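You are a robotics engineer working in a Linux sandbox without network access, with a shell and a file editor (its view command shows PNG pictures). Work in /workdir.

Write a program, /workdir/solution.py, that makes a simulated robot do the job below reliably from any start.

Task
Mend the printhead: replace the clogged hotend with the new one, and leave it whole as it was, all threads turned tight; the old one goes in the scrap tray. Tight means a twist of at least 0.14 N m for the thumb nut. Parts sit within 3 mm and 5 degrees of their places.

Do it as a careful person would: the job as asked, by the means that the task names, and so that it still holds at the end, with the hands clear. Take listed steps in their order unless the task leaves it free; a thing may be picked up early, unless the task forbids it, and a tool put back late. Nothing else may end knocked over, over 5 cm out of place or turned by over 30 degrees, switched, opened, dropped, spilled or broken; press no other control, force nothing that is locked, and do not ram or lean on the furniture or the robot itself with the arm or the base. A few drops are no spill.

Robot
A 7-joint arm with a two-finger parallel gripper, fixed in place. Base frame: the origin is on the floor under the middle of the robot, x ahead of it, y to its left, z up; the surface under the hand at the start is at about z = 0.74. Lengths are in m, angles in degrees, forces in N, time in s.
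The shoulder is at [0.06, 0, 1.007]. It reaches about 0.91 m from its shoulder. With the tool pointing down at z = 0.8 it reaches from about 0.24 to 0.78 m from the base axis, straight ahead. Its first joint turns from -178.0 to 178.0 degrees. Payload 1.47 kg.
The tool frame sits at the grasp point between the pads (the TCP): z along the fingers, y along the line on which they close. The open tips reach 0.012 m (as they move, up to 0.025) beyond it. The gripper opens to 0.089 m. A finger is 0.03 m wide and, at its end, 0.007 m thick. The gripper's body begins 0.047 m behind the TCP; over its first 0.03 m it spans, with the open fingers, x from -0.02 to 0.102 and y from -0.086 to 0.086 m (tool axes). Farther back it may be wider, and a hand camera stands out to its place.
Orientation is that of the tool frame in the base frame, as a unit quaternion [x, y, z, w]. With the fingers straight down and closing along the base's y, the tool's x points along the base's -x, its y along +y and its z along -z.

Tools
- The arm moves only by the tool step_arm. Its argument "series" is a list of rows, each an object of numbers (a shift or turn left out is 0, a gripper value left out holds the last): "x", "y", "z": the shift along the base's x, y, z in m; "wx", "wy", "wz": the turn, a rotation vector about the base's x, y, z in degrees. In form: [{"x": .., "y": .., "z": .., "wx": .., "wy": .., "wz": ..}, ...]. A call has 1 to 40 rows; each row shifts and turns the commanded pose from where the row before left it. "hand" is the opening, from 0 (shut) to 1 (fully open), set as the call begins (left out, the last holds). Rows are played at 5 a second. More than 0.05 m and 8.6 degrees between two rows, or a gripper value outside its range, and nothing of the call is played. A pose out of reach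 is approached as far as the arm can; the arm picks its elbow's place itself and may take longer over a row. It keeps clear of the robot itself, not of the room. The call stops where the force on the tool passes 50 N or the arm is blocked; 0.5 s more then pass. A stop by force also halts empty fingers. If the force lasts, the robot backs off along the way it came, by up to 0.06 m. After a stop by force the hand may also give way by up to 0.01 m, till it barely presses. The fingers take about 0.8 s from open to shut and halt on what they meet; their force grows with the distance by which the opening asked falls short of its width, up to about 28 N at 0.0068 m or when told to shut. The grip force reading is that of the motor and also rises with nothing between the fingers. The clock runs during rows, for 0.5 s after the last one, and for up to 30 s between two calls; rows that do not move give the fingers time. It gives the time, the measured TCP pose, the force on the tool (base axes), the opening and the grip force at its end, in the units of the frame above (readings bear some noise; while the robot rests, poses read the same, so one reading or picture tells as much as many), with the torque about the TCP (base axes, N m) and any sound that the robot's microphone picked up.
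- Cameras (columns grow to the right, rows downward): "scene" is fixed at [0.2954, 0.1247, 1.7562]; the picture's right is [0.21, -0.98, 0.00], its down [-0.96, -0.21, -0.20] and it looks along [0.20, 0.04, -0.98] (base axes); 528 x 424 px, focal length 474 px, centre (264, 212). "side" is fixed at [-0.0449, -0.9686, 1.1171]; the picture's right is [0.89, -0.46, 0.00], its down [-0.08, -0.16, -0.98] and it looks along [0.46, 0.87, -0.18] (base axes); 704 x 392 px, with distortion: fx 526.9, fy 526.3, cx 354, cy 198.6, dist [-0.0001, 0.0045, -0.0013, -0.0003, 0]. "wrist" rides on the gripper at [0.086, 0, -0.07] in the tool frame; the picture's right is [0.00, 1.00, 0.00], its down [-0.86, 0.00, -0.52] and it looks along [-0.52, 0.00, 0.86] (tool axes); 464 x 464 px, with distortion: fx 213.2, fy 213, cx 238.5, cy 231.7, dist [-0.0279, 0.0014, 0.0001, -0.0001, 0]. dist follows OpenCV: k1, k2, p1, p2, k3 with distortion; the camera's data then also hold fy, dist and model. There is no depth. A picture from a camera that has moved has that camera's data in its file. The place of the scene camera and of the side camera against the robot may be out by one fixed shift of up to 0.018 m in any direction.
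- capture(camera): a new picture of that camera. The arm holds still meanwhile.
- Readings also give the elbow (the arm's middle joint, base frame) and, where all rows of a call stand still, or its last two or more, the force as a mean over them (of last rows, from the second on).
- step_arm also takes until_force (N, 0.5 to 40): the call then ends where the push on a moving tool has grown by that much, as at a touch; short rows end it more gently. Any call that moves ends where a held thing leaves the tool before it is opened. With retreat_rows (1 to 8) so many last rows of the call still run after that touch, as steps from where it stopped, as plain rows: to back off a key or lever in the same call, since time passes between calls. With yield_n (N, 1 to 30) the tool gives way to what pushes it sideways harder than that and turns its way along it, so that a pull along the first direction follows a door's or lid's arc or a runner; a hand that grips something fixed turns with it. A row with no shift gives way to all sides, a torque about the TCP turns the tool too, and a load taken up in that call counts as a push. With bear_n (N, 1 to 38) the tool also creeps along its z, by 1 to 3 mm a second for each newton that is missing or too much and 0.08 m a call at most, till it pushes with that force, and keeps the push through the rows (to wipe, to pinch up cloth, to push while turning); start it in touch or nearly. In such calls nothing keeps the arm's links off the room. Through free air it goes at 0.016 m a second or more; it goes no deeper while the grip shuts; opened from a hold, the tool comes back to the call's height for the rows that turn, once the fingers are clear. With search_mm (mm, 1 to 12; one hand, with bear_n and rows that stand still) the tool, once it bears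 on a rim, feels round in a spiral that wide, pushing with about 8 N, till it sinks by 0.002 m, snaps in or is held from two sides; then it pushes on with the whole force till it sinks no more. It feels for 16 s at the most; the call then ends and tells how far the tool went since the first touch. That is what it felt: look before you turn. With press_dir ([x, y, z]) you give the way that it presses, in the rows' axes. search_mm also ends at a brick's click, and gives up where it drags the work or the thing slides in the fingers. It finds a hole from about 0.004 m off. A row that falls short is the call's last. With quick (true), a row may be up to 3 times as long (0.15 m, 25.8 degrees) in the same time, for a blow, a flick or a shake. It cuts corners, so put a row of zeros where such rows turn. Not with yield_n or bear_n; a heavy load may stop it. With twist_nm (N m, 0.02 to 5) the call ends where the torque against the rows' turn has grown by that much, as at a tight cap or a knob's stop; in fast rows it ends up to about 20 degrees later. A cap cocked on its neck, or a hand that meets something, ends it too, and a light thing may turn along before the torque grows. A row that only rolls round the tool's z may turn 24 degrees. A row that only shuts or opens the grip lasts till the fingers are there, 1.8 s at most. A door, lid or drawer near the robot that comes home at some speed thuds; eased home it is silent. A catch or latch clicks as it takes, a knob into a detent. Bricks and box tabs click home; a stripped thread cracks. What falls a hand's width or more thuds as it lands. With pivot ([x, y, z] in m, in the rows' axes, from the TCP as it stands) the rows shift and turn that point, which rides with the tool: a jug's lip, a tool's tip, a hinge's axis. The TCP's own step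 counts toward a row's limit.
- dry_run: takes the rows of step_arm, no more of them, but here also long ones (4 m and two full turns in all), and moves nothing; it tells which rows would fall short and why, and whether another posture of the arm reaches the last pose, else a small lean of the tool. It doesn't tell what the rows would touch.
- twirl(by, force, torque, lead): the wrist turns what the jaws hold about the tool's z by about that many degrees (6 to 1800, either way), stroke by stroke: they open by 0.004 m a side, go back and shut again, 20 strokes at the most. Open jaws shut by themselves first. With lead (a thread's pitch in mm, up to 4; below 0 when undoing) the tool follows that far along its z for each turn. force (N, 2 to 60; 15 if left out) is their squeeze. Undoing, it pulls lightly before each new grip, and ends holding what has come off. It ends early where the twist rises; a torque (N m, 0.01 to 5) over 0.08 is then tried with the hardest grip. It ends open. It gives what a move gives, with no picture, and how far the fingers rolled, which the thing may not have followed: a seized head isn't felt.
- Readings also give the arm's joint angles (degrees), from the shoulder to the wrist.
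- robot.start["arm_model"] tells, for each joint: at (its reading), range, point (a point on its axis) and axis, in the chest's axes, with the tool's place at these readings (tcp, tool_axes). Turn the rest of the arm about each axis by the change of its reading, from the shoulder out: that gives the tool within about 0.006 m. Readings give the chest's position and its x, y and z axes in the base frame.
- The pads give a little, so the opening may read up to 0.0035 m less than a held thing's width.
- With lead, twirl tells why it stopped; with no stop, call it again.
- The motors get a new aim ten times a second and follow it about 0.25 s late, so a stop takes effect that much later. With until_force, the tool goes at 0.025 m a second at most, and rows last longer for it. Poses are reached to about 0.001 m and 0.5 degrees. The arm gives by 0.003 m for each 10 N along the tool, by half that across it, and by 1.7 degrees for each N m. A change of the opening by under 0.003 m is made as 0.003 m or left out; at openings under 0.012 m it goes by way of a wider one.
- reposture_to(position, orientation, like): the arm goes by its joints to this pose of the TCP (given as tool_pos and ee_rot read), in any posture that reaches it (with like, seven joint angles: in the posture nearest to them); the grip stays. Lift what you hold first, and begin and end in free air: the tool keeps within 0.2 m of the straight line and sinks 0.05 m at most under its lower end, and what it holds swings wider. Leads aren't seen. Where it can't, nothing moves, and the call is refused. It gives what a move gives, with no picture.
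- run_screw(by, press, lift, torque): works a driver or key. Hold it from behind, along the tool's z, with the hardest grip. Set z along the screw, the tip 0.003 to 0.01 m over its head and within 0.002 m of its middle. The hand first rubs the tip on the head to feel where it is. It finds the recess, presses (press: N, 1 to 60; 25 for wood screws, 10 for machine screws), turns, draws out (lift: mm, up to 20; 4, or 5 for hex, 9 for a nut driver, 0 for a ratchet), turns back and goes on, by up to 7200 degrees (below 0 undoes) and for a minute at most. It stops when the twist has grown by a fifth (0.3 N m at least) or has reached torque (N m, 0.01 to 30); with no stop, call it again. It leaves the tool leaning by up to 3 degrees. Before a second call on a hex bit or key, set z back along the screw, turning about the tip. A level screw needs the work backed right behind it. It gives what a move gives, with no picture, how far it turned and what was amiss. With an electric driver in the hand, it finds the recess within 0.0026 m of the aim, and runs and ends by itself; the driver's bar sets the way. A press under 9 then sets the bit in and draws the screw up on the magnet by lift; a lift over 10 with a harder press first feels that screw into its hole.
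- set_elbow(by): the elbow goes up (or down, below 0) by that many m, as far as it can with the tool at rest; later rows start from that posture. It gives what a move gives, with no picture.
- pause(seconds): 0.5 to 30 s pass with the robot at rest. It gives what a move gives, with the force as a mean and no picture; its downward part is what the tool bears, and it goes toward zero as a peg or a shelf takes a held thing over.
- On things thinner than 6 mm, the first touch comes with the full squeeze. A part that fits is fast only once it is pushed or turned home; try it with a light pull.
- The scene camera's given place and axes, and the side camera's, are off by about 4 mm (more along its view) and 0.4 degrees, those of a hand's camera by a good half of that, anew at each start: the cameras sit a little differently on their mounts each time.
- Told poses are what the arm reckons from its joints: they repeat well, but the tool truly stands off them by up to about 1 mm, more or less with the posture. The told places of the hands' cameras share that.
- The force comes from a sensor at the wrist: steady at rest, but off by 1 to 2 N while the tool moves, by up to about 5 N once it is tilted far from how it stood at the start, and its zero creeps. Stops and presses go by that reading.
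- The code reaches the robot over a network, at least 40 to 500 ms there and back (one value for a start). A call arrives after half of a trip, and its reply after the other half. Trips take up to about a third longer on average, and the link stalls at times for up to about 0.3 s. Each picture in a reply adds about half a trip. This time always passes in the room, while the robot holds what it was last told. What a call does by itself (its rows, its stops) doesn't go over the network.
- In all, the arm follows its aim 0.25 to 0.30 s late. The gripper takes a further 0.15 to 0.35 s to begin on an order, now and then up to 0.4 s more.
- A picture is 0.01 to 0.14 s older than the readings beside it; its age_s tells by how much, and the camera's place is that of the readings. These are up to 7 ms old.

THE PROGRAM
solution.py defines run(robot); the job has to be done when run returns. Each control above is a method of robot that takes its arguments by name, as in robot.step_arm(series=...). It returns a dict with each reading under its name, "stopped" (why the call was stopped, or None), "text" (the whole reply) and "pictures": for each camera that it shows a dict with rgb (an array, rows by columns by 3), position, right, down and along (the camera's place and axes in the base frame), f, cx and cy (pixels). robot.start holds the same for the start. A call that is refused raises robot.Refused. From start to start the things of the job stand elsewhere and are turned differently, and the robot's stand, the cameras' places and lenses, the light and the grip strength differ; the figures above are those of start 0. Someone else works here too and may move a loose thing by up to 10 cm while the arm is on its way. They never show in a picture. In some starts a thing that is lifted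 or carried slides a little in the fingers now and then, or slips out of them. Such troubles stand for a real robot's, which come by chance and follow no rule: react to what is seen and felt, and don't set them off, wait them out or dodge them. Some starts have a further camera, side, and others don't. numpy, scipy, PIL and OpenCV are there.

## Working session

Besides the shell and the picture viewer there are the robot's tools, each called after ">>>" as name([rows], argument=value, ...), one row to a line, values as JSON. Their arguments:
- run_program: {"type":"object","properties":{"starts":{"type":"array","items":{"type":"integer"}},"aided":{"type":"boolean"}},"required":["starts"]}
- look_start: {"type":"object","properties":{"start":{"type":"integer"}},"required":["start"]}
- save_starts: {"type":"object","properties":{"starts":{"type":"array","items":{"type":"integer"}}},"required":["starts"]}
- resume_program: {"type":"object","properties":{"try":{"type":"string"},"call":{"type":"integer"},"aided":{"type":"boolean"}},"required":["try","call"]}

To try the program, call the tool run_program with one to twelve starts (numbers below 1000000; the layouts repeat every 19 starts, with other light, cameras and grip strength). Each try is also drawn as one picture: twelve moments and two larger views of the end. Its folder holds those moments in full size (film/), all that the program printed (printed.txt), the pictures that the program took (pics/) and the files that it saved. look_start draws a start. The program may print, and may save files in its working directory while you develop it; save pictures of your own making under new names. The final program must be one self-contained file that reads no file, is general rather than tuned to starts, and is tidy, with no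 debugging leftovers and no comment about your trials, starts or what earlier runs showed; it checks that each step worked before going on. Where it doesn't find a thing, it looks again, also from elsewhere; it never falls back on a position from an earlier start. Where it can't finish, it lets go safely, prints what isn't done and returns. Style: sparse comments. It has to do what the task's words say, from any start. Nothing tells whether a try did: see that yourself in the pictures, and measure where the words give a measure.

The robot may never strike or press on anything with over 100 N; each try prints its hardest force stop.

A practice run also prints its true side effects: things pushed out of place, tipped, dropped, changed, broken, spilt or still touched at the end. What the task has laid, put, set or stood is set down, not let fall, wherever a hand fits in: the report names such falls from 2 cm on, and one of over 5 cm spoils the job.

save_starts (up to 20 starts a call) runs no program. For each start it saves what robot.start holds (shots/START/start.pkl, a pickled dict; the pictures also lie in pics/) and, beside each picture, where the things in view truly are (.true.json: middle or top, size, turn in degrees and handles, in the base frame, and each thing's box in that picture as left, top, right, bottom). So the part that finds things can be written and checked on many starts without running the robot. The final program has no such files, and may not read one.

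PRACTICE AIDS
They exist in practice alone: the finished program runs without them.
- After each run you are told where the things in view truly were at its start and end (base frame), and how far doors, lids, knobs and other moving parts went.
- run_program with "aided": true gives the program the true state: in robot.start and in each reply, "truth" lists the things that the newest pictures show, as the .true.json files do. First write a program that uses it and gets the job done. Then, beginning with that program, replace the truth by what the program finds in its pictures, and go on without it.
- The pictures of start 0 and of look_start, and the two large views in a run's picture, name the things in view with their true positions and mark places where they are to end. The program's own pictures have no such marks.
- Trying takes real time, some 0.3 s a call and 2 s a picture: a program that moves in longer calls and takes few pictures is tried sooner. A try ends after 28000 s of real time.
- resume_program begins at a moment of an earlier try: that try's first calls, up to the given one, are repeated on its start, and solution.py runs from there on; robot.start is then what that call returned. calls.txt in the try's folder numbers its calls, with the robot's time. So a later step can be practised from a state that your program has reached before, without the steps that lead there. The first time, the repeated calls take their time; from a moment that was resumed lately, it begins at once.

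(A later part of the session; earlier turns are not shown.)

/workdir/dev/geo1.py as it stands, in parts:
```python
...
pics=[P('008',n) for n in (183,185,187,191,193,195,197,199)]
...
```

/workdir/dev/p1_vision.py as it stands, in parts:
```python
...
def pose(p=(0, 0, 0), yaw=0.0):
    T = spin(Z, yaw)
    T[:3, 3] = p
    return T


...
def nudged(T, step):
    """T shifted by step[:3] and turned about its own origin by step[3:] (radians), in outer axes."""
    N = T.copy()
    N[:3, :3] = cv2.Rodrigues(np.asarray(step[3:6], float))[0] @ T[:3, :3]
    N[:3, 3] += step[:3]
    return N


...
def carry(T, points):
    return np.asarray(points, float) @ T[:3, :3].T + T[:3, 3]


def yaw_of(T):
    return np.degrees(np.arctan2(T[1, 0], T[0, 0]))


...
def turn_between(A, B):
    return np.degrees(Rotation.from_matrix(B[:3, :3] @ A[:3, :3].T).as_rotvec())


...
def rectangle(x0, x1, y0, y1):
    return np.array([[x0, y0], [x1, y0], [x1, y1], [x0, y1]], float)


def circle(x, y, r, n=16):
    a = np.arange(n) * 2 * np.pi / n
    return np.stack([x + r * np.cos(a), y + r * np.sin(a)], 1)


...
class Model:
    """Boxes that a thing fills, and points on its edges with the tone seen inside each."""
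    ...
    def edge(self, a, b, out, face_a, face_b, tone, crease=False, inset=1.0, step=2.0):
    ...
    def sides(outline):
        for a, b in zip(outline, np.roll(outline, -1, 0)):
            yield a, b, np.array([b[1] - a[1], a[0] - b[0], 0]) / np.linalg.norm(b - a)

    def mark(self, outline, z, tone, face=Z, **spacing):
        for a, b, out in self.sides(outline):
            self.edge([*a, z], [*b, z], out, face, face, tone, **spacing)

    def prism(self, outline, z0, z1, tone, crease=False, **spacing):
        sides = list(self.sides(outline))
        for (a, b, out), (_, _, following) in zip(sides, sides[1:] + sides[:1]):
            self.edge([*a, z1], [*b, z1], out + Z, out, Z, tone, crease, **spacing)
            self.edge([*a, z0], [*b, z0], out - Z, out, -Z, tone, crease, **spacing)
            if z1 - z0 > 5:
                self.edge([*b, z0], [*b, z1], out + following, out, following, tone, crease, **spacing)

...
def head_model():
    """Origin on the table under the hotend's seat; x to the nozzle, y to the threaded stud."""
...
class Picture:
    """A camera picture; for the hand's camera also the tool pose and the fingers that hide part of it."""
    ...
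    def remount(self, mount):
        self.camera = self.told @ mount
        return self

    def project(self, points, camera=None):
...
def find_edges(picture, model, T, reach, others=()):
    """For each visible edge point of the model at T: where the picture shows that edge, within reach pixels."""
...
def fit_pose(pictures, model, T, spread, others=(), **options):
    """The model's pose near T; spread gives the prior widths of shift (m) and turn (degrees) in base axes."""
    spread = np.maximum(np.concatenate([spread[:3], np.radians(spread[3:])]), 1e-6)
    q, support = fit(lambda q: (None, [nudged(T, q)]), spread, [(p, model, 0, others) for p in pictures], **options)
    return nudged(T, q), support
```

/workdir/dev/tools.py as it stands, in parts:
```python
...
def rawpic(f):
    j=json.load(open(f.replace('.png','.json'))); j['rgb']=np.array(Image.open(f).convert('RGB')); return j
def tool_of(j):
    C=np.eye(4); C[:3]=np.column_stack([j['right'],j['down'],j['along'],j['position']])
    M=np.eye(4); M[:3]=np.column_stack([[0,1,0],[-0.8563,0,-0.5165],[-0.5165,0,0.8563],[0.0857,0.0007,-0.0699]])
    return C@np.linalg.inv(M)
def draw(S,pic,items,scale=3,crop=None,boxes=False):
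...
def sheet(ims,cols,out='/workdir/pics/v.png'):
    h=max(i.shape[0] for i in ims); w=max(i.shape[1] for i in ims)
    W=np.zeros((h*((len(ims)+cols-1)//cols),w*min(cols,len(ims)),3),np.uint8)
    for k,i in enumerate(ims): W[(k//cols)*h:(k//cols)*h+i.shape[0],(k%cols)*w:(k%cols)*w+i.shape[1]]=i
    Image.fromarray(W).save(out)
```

```bash
cd /workdir; cat dev/tools.py dev/geo1.py dev/lib.py dev/mont.py; nproc; free -g
```

```text
import json,glob,sys
from PIL import Image
import numpy as np, cv2
CAM_IN_TOOL=None
def rawpic(f):
    j=json.load(open(f.replace('.png','.json'))); j['rgb']=np.array(Image.open(f).convert('RGB')); return j
def tool_of(j):
    C=np.eye(4); C[:3]=np.column_stack([j['right'],j['down'],j['along'],j['position']])
    M=np.eye(4); M[:3]=np.column_stack([[0,1,0],[-0.8563,0,-0.5165],[-0.5165,0,0.8563],[0.0857,0.0007,-0.0699]])
    return C@np.linalg.inv(M)
def draw(S,pic,items,scale=3,crop=None,boxes=False):
    im=cv2.resize(np.clip(255*(pic.rgb/255)**0.75,0,255).astype(np.uint8),None,fx=scale,fy=scale,interpolation=cv2.INTER_CUBIC)
    f=lambda p:tuple(int(round(v)) for v in (p+0.5)*scale-0.5)
    allp=[]
    for model,T,others in items:
        use,at,n,off,g=S.find_edges(pic,model,T,2,others)
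        pr=pic.project(S.carry(T,model.point[use])); allp.append(pr)
        for p,o,gg in zip(pr,off,g): cv2.circle(im,f(p),1,(0,255,0) if gg>0.5 and abs(o)<0.8 else (255,0,255),-1)
    if boxes:
        for m,T in pic.blockers:
            c=pic.project(S.carry(T,m.corners())).reshape(-1,8,2)
            for b in c[:-1]:
                for i in range(8):
                    for k in (1,2,4):
                        if not i&k: cv2.line(im,f(b[i]),f(b[i|k]),(255,255,0),1)
    if crop=='auto':
        c=np.concatenate(allp).mean(0) if len(np.concatenate(allp)) else np.array([232,232]); h=400/scale/2
        x0=int(np.clip(c[0]-h,0,pic.rgb.shape[1]-2*h)*scale); y0=int(np.clip(c[1]-h,0,pic.rgb.shape[0]-2*h)*scale); return im[y0:y0+400,x0:x0+400]
    if crop: im=im[int(crop[1]*scale):int(crop[3]*scale),int(crop[0]*scale):int(crop[2]*scale)]
    return im
def sheet(ims,cols,out='/workdir/pics/v.png'):
    h=max(i.shape[0] for i in ims); w=max(i.shape[1] for i in ims)
    W=np.zeros((h*((len(ims)+cols-1)//cols),w*min(cols,len(ims)),3),np.uint8)
    for k,i in enumerate(ims): W[(k//cols)*h:(k//cols)*h+i.shape[0],(k%cols)*w:(k%cols)*w+i.shape[1]]=i
    Image.fromarray(W).save(out)
import sys; sys.path.insert(0,'/workdir/dev')
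import p1_vision as S
from p1_vision import *
from tools import *
def P(run,n,w=0.0888):
    j=rawpic(glob.glob(f'/workdir/runs/{run}*/pics/{n:03d}_wrist.png')[0]); return Picture(j,tool_of(j),w)
head=head_model(); H0=pose([0.59,0.126,0.74],-90)
pics=[P('008',n) for n in (183,185,187,191,193,195,197,199)]
def st(q): return nudged(np.eye(4),q[:6]),[nudged(H0,[q[6],q[7],0,0,0,q[8]])]
q,s=fit(st,[.003]*3+[.007]*3+[.01,.01,.02],[(p,head,0,()) for p in pics],reaches=(8,8,6,4,3,2,2))
MOUNT,(H,)=st(q)
if __name__=='__main__':
    print(q[:3]*1e3,np.degrees(q[3:6]),q[6:8]*1e3,np.degrees(q[8]),s)
    for p in pics:
        T,s=fit_pose([p],head,H,[.003,.003,0,0,0,1]); print(((T-H)[:3,3]*1e3).round(2),round(yaw_of(T),2),round(s,2))
    sheet([draw(S,pics[3],[(head,H,())],2,(30,60,430,400)),draw(S,P('005',68,0.046).remount(MOUNT),[],2,(30,124,430,464),True)],2)
import numpy as np, cv2
from scipy.spatial.transform import Rotation as Rot
DOWN=Rot.from_quat([0,1,0,0])
def Rz(a): return Rot.from_euler('z',a,degrees=True)
def Ry(a): return Rot.from_euler('y',a,degrees=True)
def Rx(a): return Rot.from_euler('x',a,degrees=True)
KNOWN=('t:','tool_pos','ee_rot','force:','wrist_torque','grip_','joint','elbow','chest','mean force')
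class A:
    def __init__(s,robot):
        s.r=robot; s.last=robot.start
        s.p=np.array(robot.start['tool_pos'],float); s.R=Rot.from_quat(robot.start['ee_rot'])
    def rep(s,o,tag=''):
        s.last=o
        ex=[l for l in o['text'].split('\n') if not l.startswith(KNOWN)]
        e=(Rot.from_quat(o['ee_rot'])*DOWN.inv()).as_euler('zyx',degrees=True).round(1).tolist()
        ex=[x[:60] for x in ex]
        if tag: print(tag,o['t'],o['tool_pos'],e,'F',o.get('mean force',o['force']),'M',o['wrist_torque'],'w',o['grip_width'],o['grip_force'],'j7',o['joint angles'][6],ex or '',"")
        return o
    def sync(s):
        s.p=np.array(s.last['tool_pos'],float); s.R=Rot.from_quat(s.last['ee_rot'])
    def go(s,p=None,R=None,step=0.03,astep=8,hold=0,tag='',**k):
        p=s.p if p is None else np.array(p,float); R=s.R if R is None else R
        d=p-s.p; w=np.degrees((R*s.R.inv()).as_rotvec())
        n=int(max(1,np.ceil(np.linalg.norm(d)/step),np.ceil(np.linalg.norm(w)/astep)))
        rows=[dict(x=d[0]/n,y=d[1]/n,z=d[2]/n,wx=w[0]/n,wy=w[1]/n,wz=w[2]/n) for _ in range(n)]+[dict(x=0)]*hold
        while rows:
            o=s.r.step_arm(series=rows[:40],**k); s.rep(o,tag or ('stop' if o['stopped'] else '')); rows=rows[40:]
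            if o['stopped']: s.sync(); return o
        s.p=p; s.R=R
        return o
    def cap(s,c='wrist'):
        return s.r.capture(camera=c)
def truth(o,names=None):
    for t in o.get('truth',[]): 
        if 'centre' in t and t['name'] not in('leaflet','scrap tray','small pad') and (names is None or any(n in t['name'] for n in names)): print('   T',t['name'],t['centre'],t['yaw'],t['tilt'],t.get('foot_top_z'),{k:v for k,v in t.items() if k not in('name','centre','size','yaw','tilt','foot_top_z','box')} or '')
def hand(a,w,n=1,tag='hand'):
    return a.rep(a.r.step_arm(series=[dict(x=0)]*n,hand=w/0.089),tag)
def play(a,axes=((1,0,0),(0,1,0)),d=0.003,f=2.5):
    p0=a.p.copy()
    for ax in axes:
        for s in (1,-1):
            a.go(p0+np.array(ax)*s*d,step=0.0005,until_force=f,tag='')
            a.rep(a.r.pause(seconds=0.5),'  play')
            a.go(p0)
import sys,glob
from PIL import Image, ImageDraw
def mont(files,out,cols=2,scale=2,crop=None):
    ims=[Image.open(f).convert('RGB') for f in files]
    if crop: ims=[i.crop(crop) for i in ims]
    ims=[i.resize((int(i.width*scale),int(i.height*scale)),Image.BICUBIC) for i in ims]
    w=max(i.width for i in ims);h=max(i.height for i in ims)
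    W=Image.new('RGB',(w*min(cols,len(ims)),h*((len(ims)+cols-1)//cols)))
    for k,i in enumerate(ims):
        ImageDraw.Draw(i).text((3,3),files[k].split('/')[-1],fill=(255,255,0))
        W.paste(i,((k%cols)*w,(k//cols)*h))
    W.save(out)
if __name__=='__main__':
    run=sys.argv[1]; ids=sys.argv[2].split(','); cols=int(sys.argv[3]); sc=float(sys.argv[4])
    crop=tuple(map(int,sys.argv[5].split(','))) if len(sys.argv)>5 else None
    d=glob.glob(f'/workdir/runs/{run}*')[0]
    allp=sorted(glob.glob(d+'/pics/*_wrist.png'))
    fs=allp if ids==['all'] else [allp[int(i)] for i in ids]
    mont(fs,'/workdir/pics/v.png',cols,sc,crop)
2
               total        used        free      shared  buff/cache   available
Mem:               3           0           3           0           0           3
Swap:              0           0           0
```

```bash
cd /workdir; for r in runs/*; do echo $r $(ls $r/pics 2>/dev/null | grep wrist.png | sed 's/_wrist.png//' | tr '\n' ' '); done; ls runs/008_start0 runs/008_start0/pics | head -30; cat shots/0/pics/*scene.true.json | head -c 3000
```

```text
runs/002_start0 000
runs/003_start0 000 003 006 008 010 013 015 017 021 023 026 028 031 034 037 039 042
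runs/004_start0 000 007 019 024 028 031 033 035 038 040 043 045 048
runs/005_start0 056 062 068 074 080 086 091 093 096 099 102 105
runs/006_start0 109 113 117 120 122 124 131 137 140 142 145 147 149 151 155 157
runs/007_start0 161 164 167 169 172 177 182 186 189 191 193 196 198 200 202 204
runs/008_start0 162 164 166 171 177 180 183 185 187 191 193 195 197 199
runs/009_start0 202 204 208 210 212 226 230 237 239 254 257 264 266
runs/010_start0 238 242 244 259 262 269 271 274 277 280
runs/011_start0 294 298 301 304 306 309 322 326
runs/012_start0 283 288 293 298 303 308 314 319 324 329 334 339 344 349 355 360 365 370 375 380 385 390 396 401 406 411 416 421 426 431 436 438
runs/013_start0 285 290 295 300 306 311 316 321 326 331 336 341 347 352 357 362 367 372 377 382 388 393 398 403 408 410
runs/014_start0 282 284 286 289 291 297 299 301 303 305 307 309
runs/015_start0 291
runs/008_start0:
calls.txt
film
film.png
pics
printed.txt
solution.py

runs/008_start0/pics:
162_wrist.json
162_wrist.png
164_wrist.json
164_wrist.png
166_wrist.json
166_wrist.png
171_wrist.json
171_wrist.png
177_wrist.json
177_wrist.png
180_wrist.json
180_wrist.png
183_wrist.json
183_wrist.png
185_wrist.json
185_wrist.png
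187_wrist.json
187_wrist.png
191_wrist.json
191_wrist.png
193_wrist.json
{"time_s": 0.0, "things": [{"name": "new hotend", "centre": [0.481, 0.26, 0.748], "size": [0.048, 0.022, 0.016], "yaw": 40.0, "tilt": 0, "foot_top_z": [0.74, 0.756], "box": [212, 200, 230, 221]}, {"name": "head cover", "centre": [0.59, 0.126, 0.792], "size": [0.046, 0.08, 0.043], "yaw": -90.0, "tilt": 0, "foot_top_z": [0.77, 0.813], "box": [277, 145, 307, 189]}, {"name": "clogged hotend", "centre": [0.59, 0.115, 0.778], "size": [0.048, 0.022, 0.016], "yaw": -90.0, "tilt": 0, "foot_top_z": [0.77, 0.786], "box": [302, 168, 308, 178]}, {"name": "scrap tray", "top": [0.62, -0.15, 0.744], "size": [0.12, 0.09], "yaw": 90.0}, {"name": "scrap tray", "centre": [0.62, -0.15, 0.751], "size": [0.13, 0.1, 0.022], "yaw": -90.0, "tilt": 0, "foot_top_z": [0.74, 0.762], "box": [393, 159, 452, 206]}, {"name": "leaflet", "centre": [0.789, 0.255, 0.873], "size": [0.42, 0.193, 0.265], "yaw": -87.0, "tilt": 0, "foot_top_z": [0.74, 1.005], "box": [143, 0, 373, 134]}, {"name": "small pad", "centre": [0.58, 0.39, 0.742], "size": [0.09, 0.07, 0.005], "yaw": -90.0, "tilt": 0, "foot_top_z": [0.74, 0.745], "box": [149, 136, 197, 174]}]}
```

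```bash
cd /workdir; python3 dev/mont.py 008 all 4 0.8
```

```text
(no output)
```

View /workdir/pics/v.png

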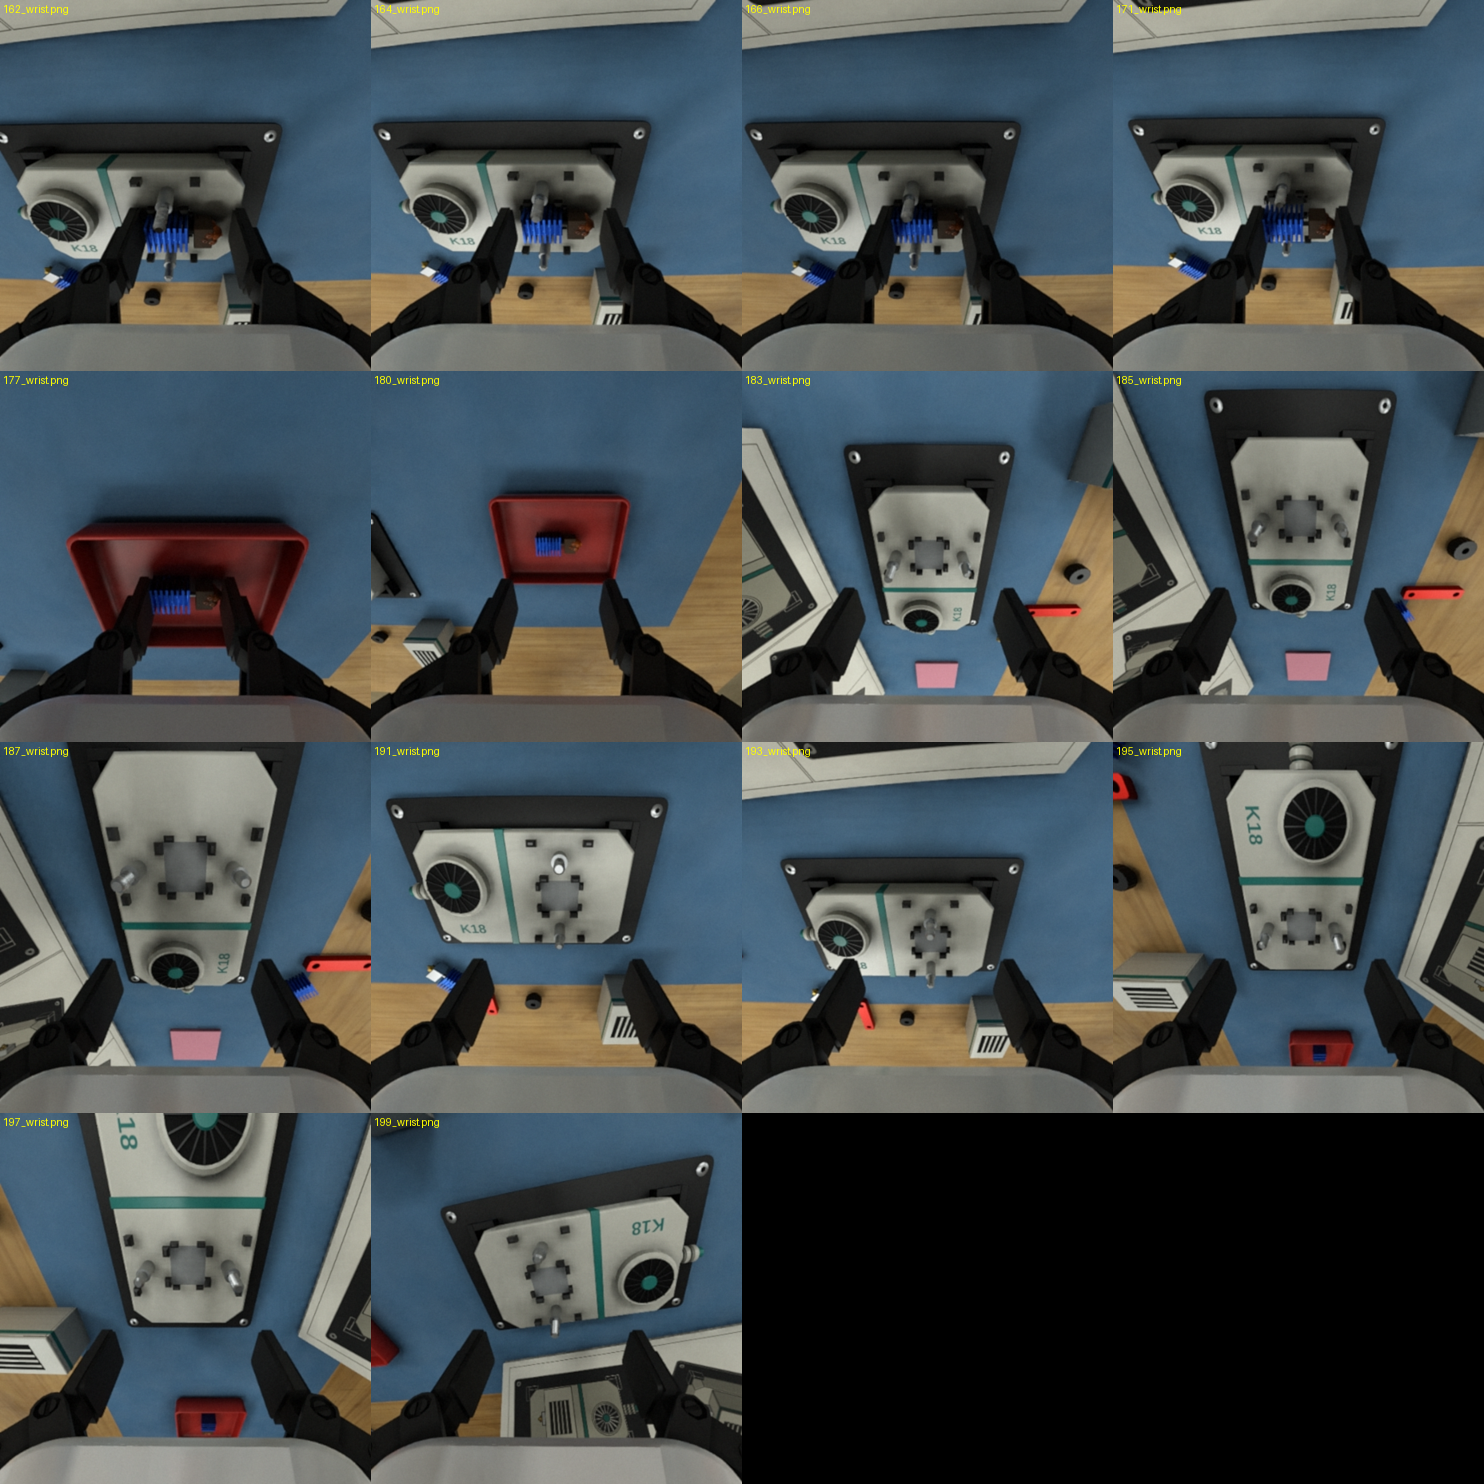

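```bash
cd /workdir; cat >> dev/tools.py <<'E'
def ortho(S,pic,T,z,x0,x1,y0,y1,ppm=6,grid=10,gamma=0.7):
    xs=np.arange(x0,x1,1/ppm); ys=np.arange(y1,y0,-1/ppm)
    G=np.stack(list(np.meshgrid(xs,ys))+[np.full((len(ys),len(xs)),z)],-1)*1e-3
    px=pic.project(S.carry(T,G)).astype(np.float32)
    im=cv2.remap(pic.rgb,px[...,0],px[...,1],cv2.INTER_CUBIC)
    im=np.clip(255*(np.clip(im,0,255)/255)**gamma,0,255).astype(np.uint8).copy()
    if grid:
        ov=im.copy()
        for x in range(int(np.ceil(x0/grid))*grid,int(x1),grid):
            cv2.line(ov,(int(round((x-x0)*ppm)),0),(int(round((x-x0)*ppm)),im.shape[0]),(255,255,0),1); cv2.putText(im,str(x),(int((x-x0)*ppm)+2,10),0,0.35,(255,0,0));cv2.putText(ov,str(x),(int((x-x0)*ppm)+2,10),0,0.35,(255,0,0))
        for y in range(int(np.ceil(y0/grid))*grid,int(y1),grid):
            cv2.line(ov,(0,int(round((y1-y)*ppm))),(im.shape[1],int(round((y1-y)*ppm))),(255,255,0),1); cv2.putText(im,str(y),(2,int((y1-y)*ppm)-2),0,0.35,(255,0,0));cv2.putText(ov,str(y),(2,int((y1-y)*ppm)-2),0,0.35,(255,0,0))
        im=cv2.addWeighted(im,0.7,ov,0.3,0)
    return im
E
cat > dev/t.py <<'E'
from geo1 import *
sheet([ortho(S,p.remount(MOUNT),H,30,-135,85,-70,70,4) for p in (pics[2],pics[3],pics[5],pics[7])],2)
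E
cd dev; python3 t.py
```

```text
(no output)
```

View /workdir/pics/v.png

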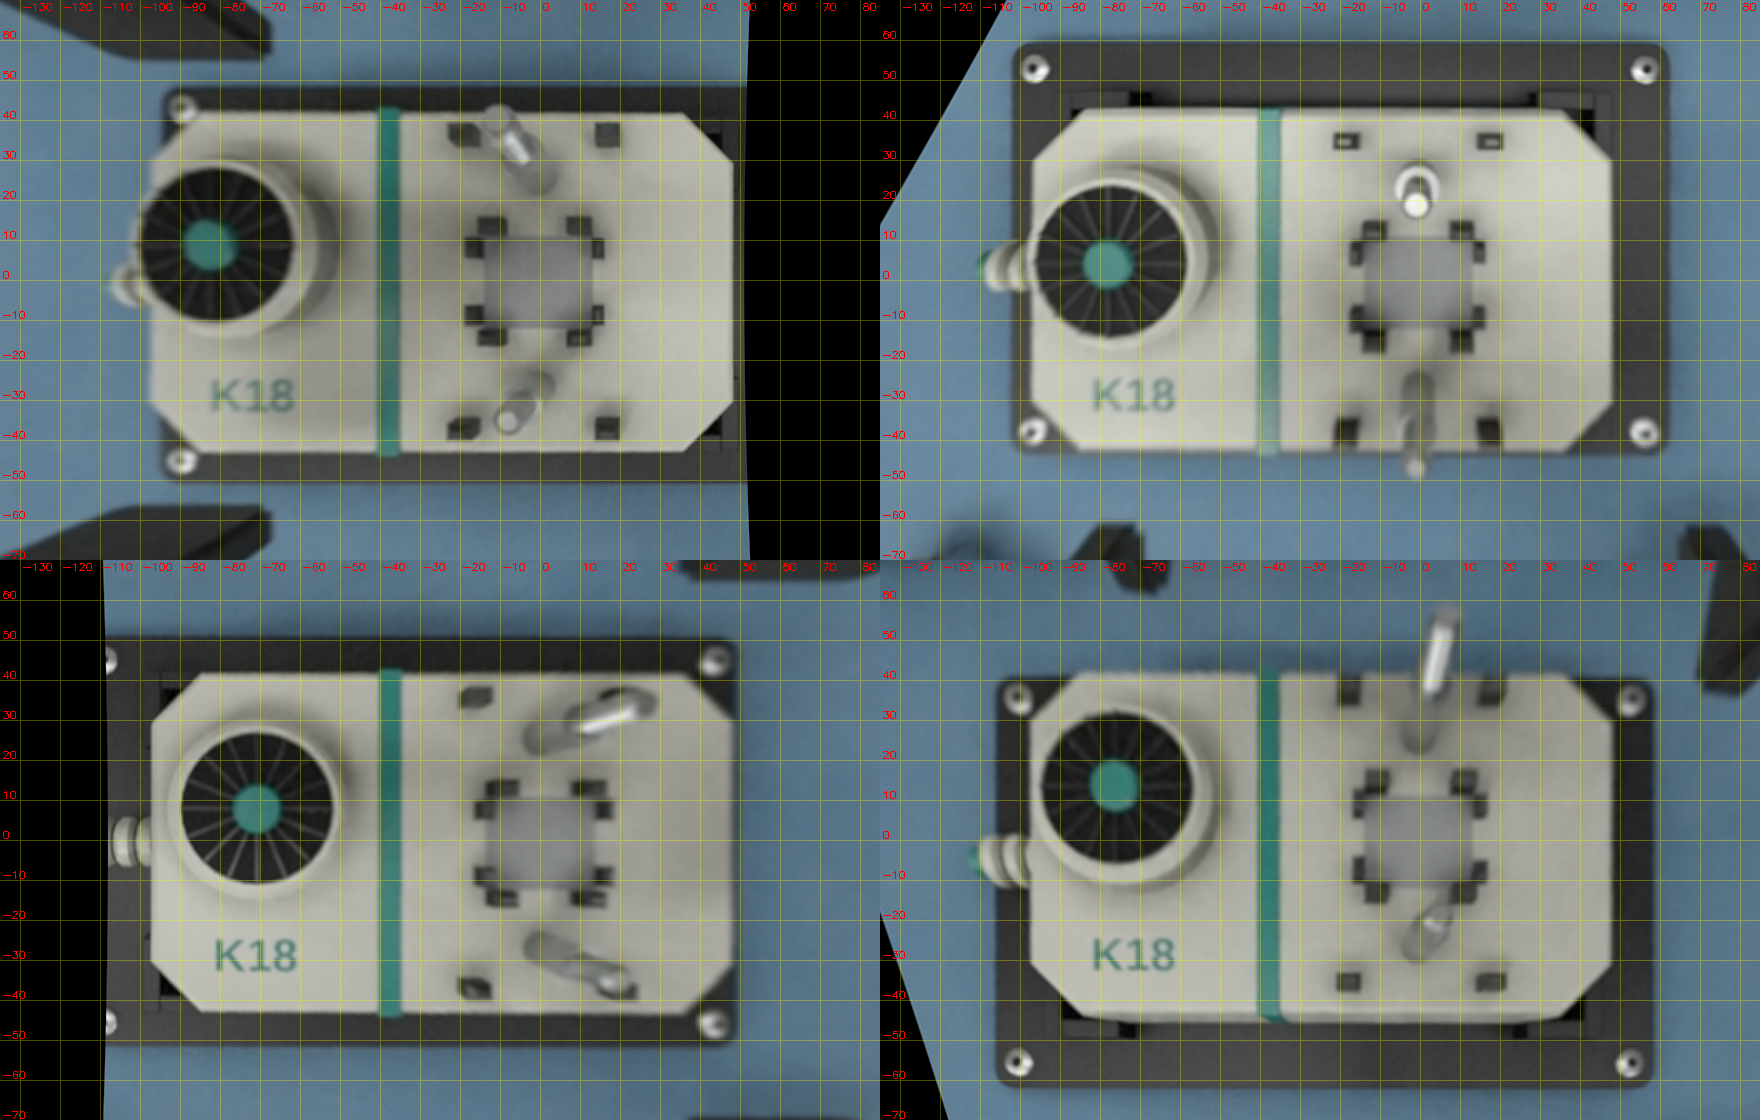

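```bash
cd /workdir; cat > dev/geo2.py <<'E'
import sys; sys.path.insert(0,'/workdir/dev')
import p1_vision as S
from p1_vision import *
from tools import *
def P(run,n,w=0.0888):
    j=rawpic(glob.glob(f'/workdir/runs/{run}*/pics/{n:03d}_wrist.png')[0]); return Picture(j,tool_of(j),w)
def bundle(build,par,state,spread,views,reaches=(4,3,3,2,2,2,2),pw=2.0,free=None):
    """build(par)->list of models; views=(pic,model idx,pose idx,others)"""
    names=[k for k in par if free is None or k in free]; nq=len(spread)
    sp=np.concatenate([spread,[pw]*len(names)]); q=np.zeros(len(sp))
    def pars(q): d=dict(par); d.update({k:par[k]+v for k,v in zip(names,q[nq:])}); return d
    def errors(q,found,ms):
        mount,poses=state(q[:nq])
        return np.concatenate([((pic.project(carry(poses[i],ms[mi].point[f[0]]),pic.told@mount)-f[1])*f[2]).sum(1) for (pic,mi,i,_),f in zip(views,found)])
    for reach in reaches:
        ms=build(pars(q)); mount,poses=state(q[:nq])
        found=[find_edges(pic.remount(mount),ms[mi],poses[i],reach,o) for pic,mi,i,o in views]
        trust=np.concatenate([f[4] for f in found]); e=errors(q,found,ms)
        J=[]
        for k,d in enumerate(np.eye(len(q))):
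            h=1e-6; m2=ms if k<nq else build(pars(q+h*d))
            if [len(a.point) for a in m2]!=[len(a.point) for a in ms]: h=-h; m2=build(pars(q+h*d))
            J.append((errors(q+h*d,found,m2)-e)/h)
        J=np.stack(J,1); st=np.zeros(len(q))
        for sc in (reach/2,reach/3,reach/4,reach/4):
            W=J.T*trust/(1+((e+J@st)/sc)**2); A=W@J+np.diag(sp**-2.)
            st=-np.linalg.solve(A,W@e+q/sp**2)
        q=q+st
    sd=np.sqrt(np.diag(np.linalg.inv(A)))*0.5
    print('support',(trust*np.exp(-0.5*(e/0.8)**2)).mean().round(3),'rms',np.sqrt(np.median(e[trust>0.5]**2)).round(3))
    print({k:(round(pars(q)[k],2),round(s,2)) for k,s in zip(names,sd[nq:])})
    return q[:nq],pars(q)
def headp(p):
    m=head_model(); b=m.boxes; m=Model(); m.boxes=b.copy()
    m.prism(rectangle(p['px0'],p['px1'],-p['py'],p['py']),0,p['pz'],'dark',inset=9,step=5)
    x0,x1,y,c=p['bx0'],p['bx1'],p['by'],p['bc']
    body=np.array([[x0+c,-y],[x1-c,-y],[x1,-y+c],[x1,y-c],[x1-c,y],[x0+c,y],[x0,y-c],[x0,-y+c]])
    for a,b,out in m.sides(body): m.edge([*a,p['bz']],[*b,p['bz']],out+Z,out,Z,'light',inset=2,step=3)
    for x,out in((p['s0'],-X),(p['s1'],X)): m.edge([x,-41,p['sz']],[x,41,p['sz']],out,Z,Z,'teal')
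    m.mark(circle(p['fx'],p['fy'],p['fr'],32),p['fz'],'dark',inset=0,step=4)
    m.mark(circle(p['fx'],p['fy'],p['hr'],12),p['hz'],'light',inset=0,step=4)
    for sx in(-1,1):
        m.edge([sx*p['ex'],-5,30],[sx*p['ex'],5,30],sx*X,Z,Z,'dark',step=1)
        m.edge([-6,sx*p['ey'],30],[6,sx*p['ey'],30],sx*Y,Z,Z,'dark',step=1)
        for sy in(-1,1):
            m.prism(rectangle(sx*p['lx']-p['lw'],sx*p['lx']+p['lw'],sy*p['ly']-p['lh'],sy*p['ly']+p['lh']),30,p['lz'],'dark',step=1)
    return [m]
if __name__=='__main__':
    par=dict(px0=-124.3,px1=76.3,py=62.6,pz=4,bx0=-96.6,bx1=48.6,by=42.6,bc=12.6,bz=30,s0=-40.2,s1=-34.4,sz=30.2,fx=-70.2,fy=8.5,fr=17.2,fz=40,hr=5.6,hz=40,ex=13.3,ey=11.3,lx=17.6,ly=35.5,lw=2.6,lh=1.6,lz=34.5)
    H0=pose([0.59,0.126,0.74],-90)
    pics=[P('008',n) for n in (183,185,187,191,193,195,197,199)]
    def st(q): return nudged(np.eye(4),q[:6]+np.array([.002,-.0007,.001,-.005,.001,-.004])),[nudged(H0,[q[6],q[7],0,0,0,q[8]])]
    q,p=bundle(headp,par,st,[.003]*3+[.007]*3+[.01,.01,.02],[(p,0,0,()) for p in pics])
    M,(H,)=st(q); print(M[:3,3]*1e3,turn_between(np.eye(4),M),H[:3,3],yaw_of(H))
    head=headp(p)[0]
    for pc in pics:
        T,s=fit_pose([pc],head,H,[.003,.003,0,0,0,1]); print(((T-H)[:3,3]*1e3).round(2),round(yaw_of(T),2),round(s,2),end=' | ')
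        T,s=fit_pose([pc],head,H,[.003,.003,.003,1,1,1]); print(((T-H)[:3,3]*1e3).round(2),turn_between(H,T).round(2),round(s,2))
    sheet([draw(S,pics[3],[(head,H,())],2.2,(10,50,410,300)),draw(S,pics[5],[(head,H,())],2.2,(30,0,430,300)),draw(S,pics[2],[(head,H,())],2.2,(30,0,430,340)),draw(S,pics[7],[(head,H,())],2.2,(60,30,460,300))],2)
E
cd dev; time python3 geo2.py
```

```text
support 0.929 rms 0.146
{'px0': (np.float64(-124.07), np.float64(0.11)), 'px1': (np.float64(76.09), np.float64(0.06)), 'py': (np.float64(62.48), np.float64(0.05)), 'pz': (np.float64(3.15), np.float64(0.09)), 'bx0': (np.float64(-96.0), np.float64(0.07)), 'bx1': (np.float64(48.12), np.float64(0.05)), 'by': (np.float64(42.08), np.float64(0.04)), 'bc': (np.float64(12.12), np.float64(0.05)), 'bz': (np.float64(29.12), np.float64(0.09)), 's0': (np.float64(-39.78), np.float64(0.04)), 's1': (np.float64(-33.95), np.float64(0.03)), 'sz': (np.float64(29.94), np.float64(0.07)), 'fx': (np.float64(-69.84), np.float64(0.05)), 'fy': (np.float64(7.98), np.float64(0.03)), 'fr': (np.float64(17.32), np.float64(0.02)), 'fz': (np.float64(39.09), np.float64(0.08)), 'hr': (np.float64(5.19), np.float64(0.05)), 'hz': (np.float64(40.78), np.float64(0.1)), 'ex': (np.float64(13.48), np.float64(0.03)), 'ey': (np.float64(11.43), np.float64(0.03)), 'lx': (np.float64(17.21), np.float64(0.02)), 'ly': (np.float64(35.12), np.float64(0.03)), 'lw': (np.float64(2.85), np.float64(0.02)), 'lh': (np.float64(1.94), np.float64(0.02)), 'lz': (np.float64(35.13), np.float64(0.1))}
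[ 2.38557924 -0.9181929   2.63527995] [-0.21843312 -0.07498954 -0.21801416] [0.58979569 0.12673944 0.74      ] -89.9691394445015
[-0.04  0.03 -0.  ] -89.95 0.95 | [-0.05  0.07 -0.05] [0.04 0.05 0.03] 0.96
[ 0.02 -0.18 -0.  ] -89.97 0.95 | [ 0.02 -0.15 -0.05] [0.13 0.02 0.  ] 0.95
[0.03 0.09 0.  ] -89.93 0.95 | [0.03 0.11 0.04] [ 0.07 -0.    0.03] 0.96
[ 0.18 -0.1  -0.  ] -90.02 0.95 | [ 0.15 -0.1   0.01] [ 0.01  0.08 -0.04] 0.89
[-0.09  0.07 -0.  ] -89.96 0.92 | [-0.13  0.08 -0.05] [0.02 0.09 0.02] 0.92
[-0.09 -0.03 -0.  ] -90.03 0.93 | [-0.11 -0.07  0.04] [-0.1   0.07 -0.06] 0.93
[-0.08 -0.03 -0.  ] -89.97 0.95 | [-0.09 -0.05 -0.16] [-0.01  0.06 -0.01] 0.96
[0.02 0.1  0.  ] -89.99 0.95 | [0.02 0.09 0.09] [-0.05 -0.05 -0.02] 0.96
real	0m2.769s
user	0m3.624s
sys	0m0.072s
```

View /workdir/pics/v.png

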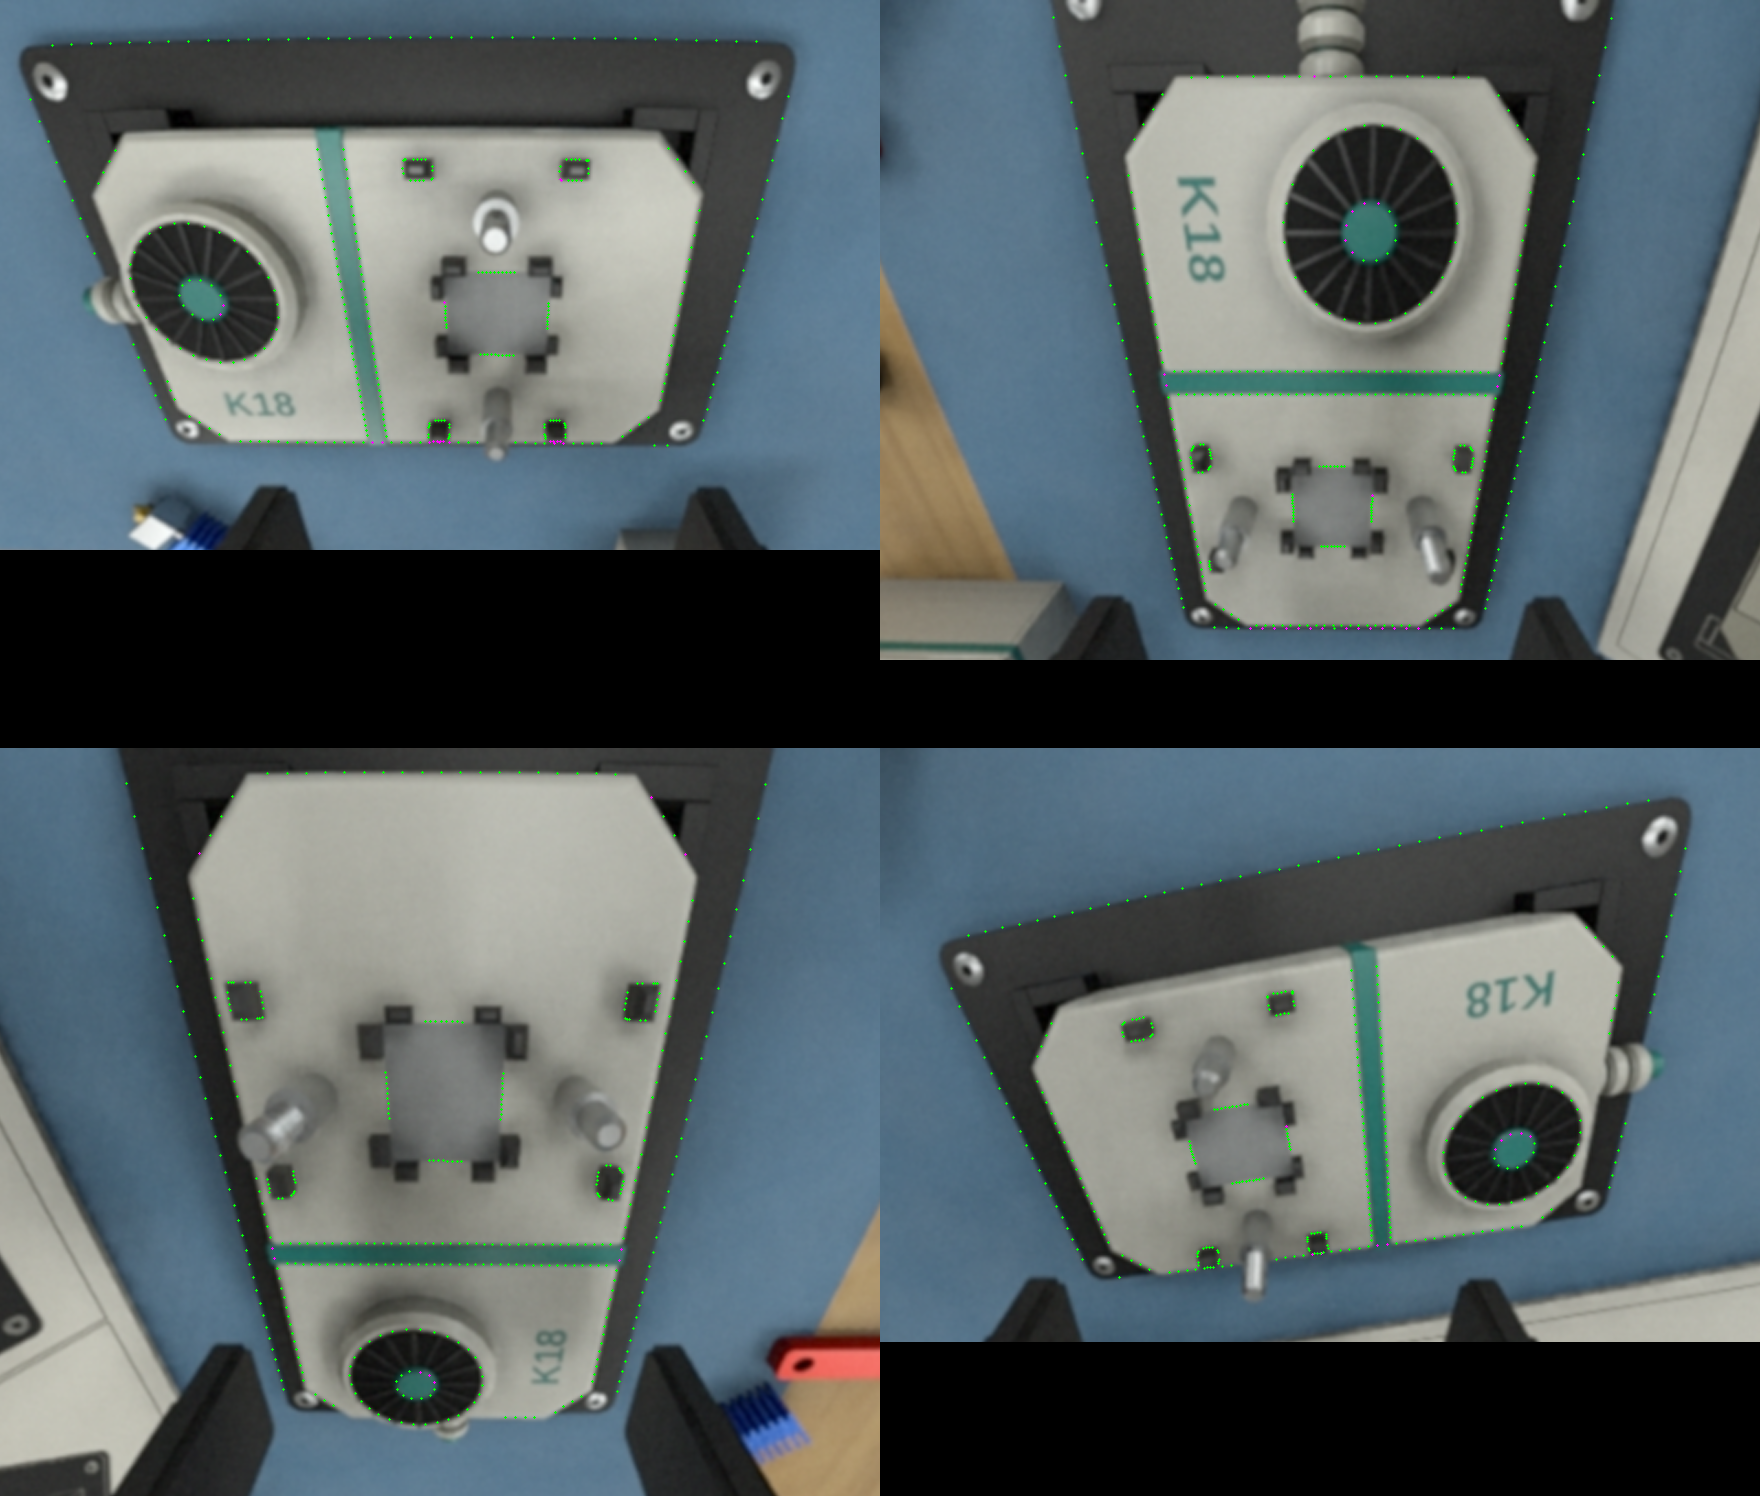

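```bash
cd /workdir; python3 dev/mont.py 003 all 5 0.75
```

```text
(no output)
```

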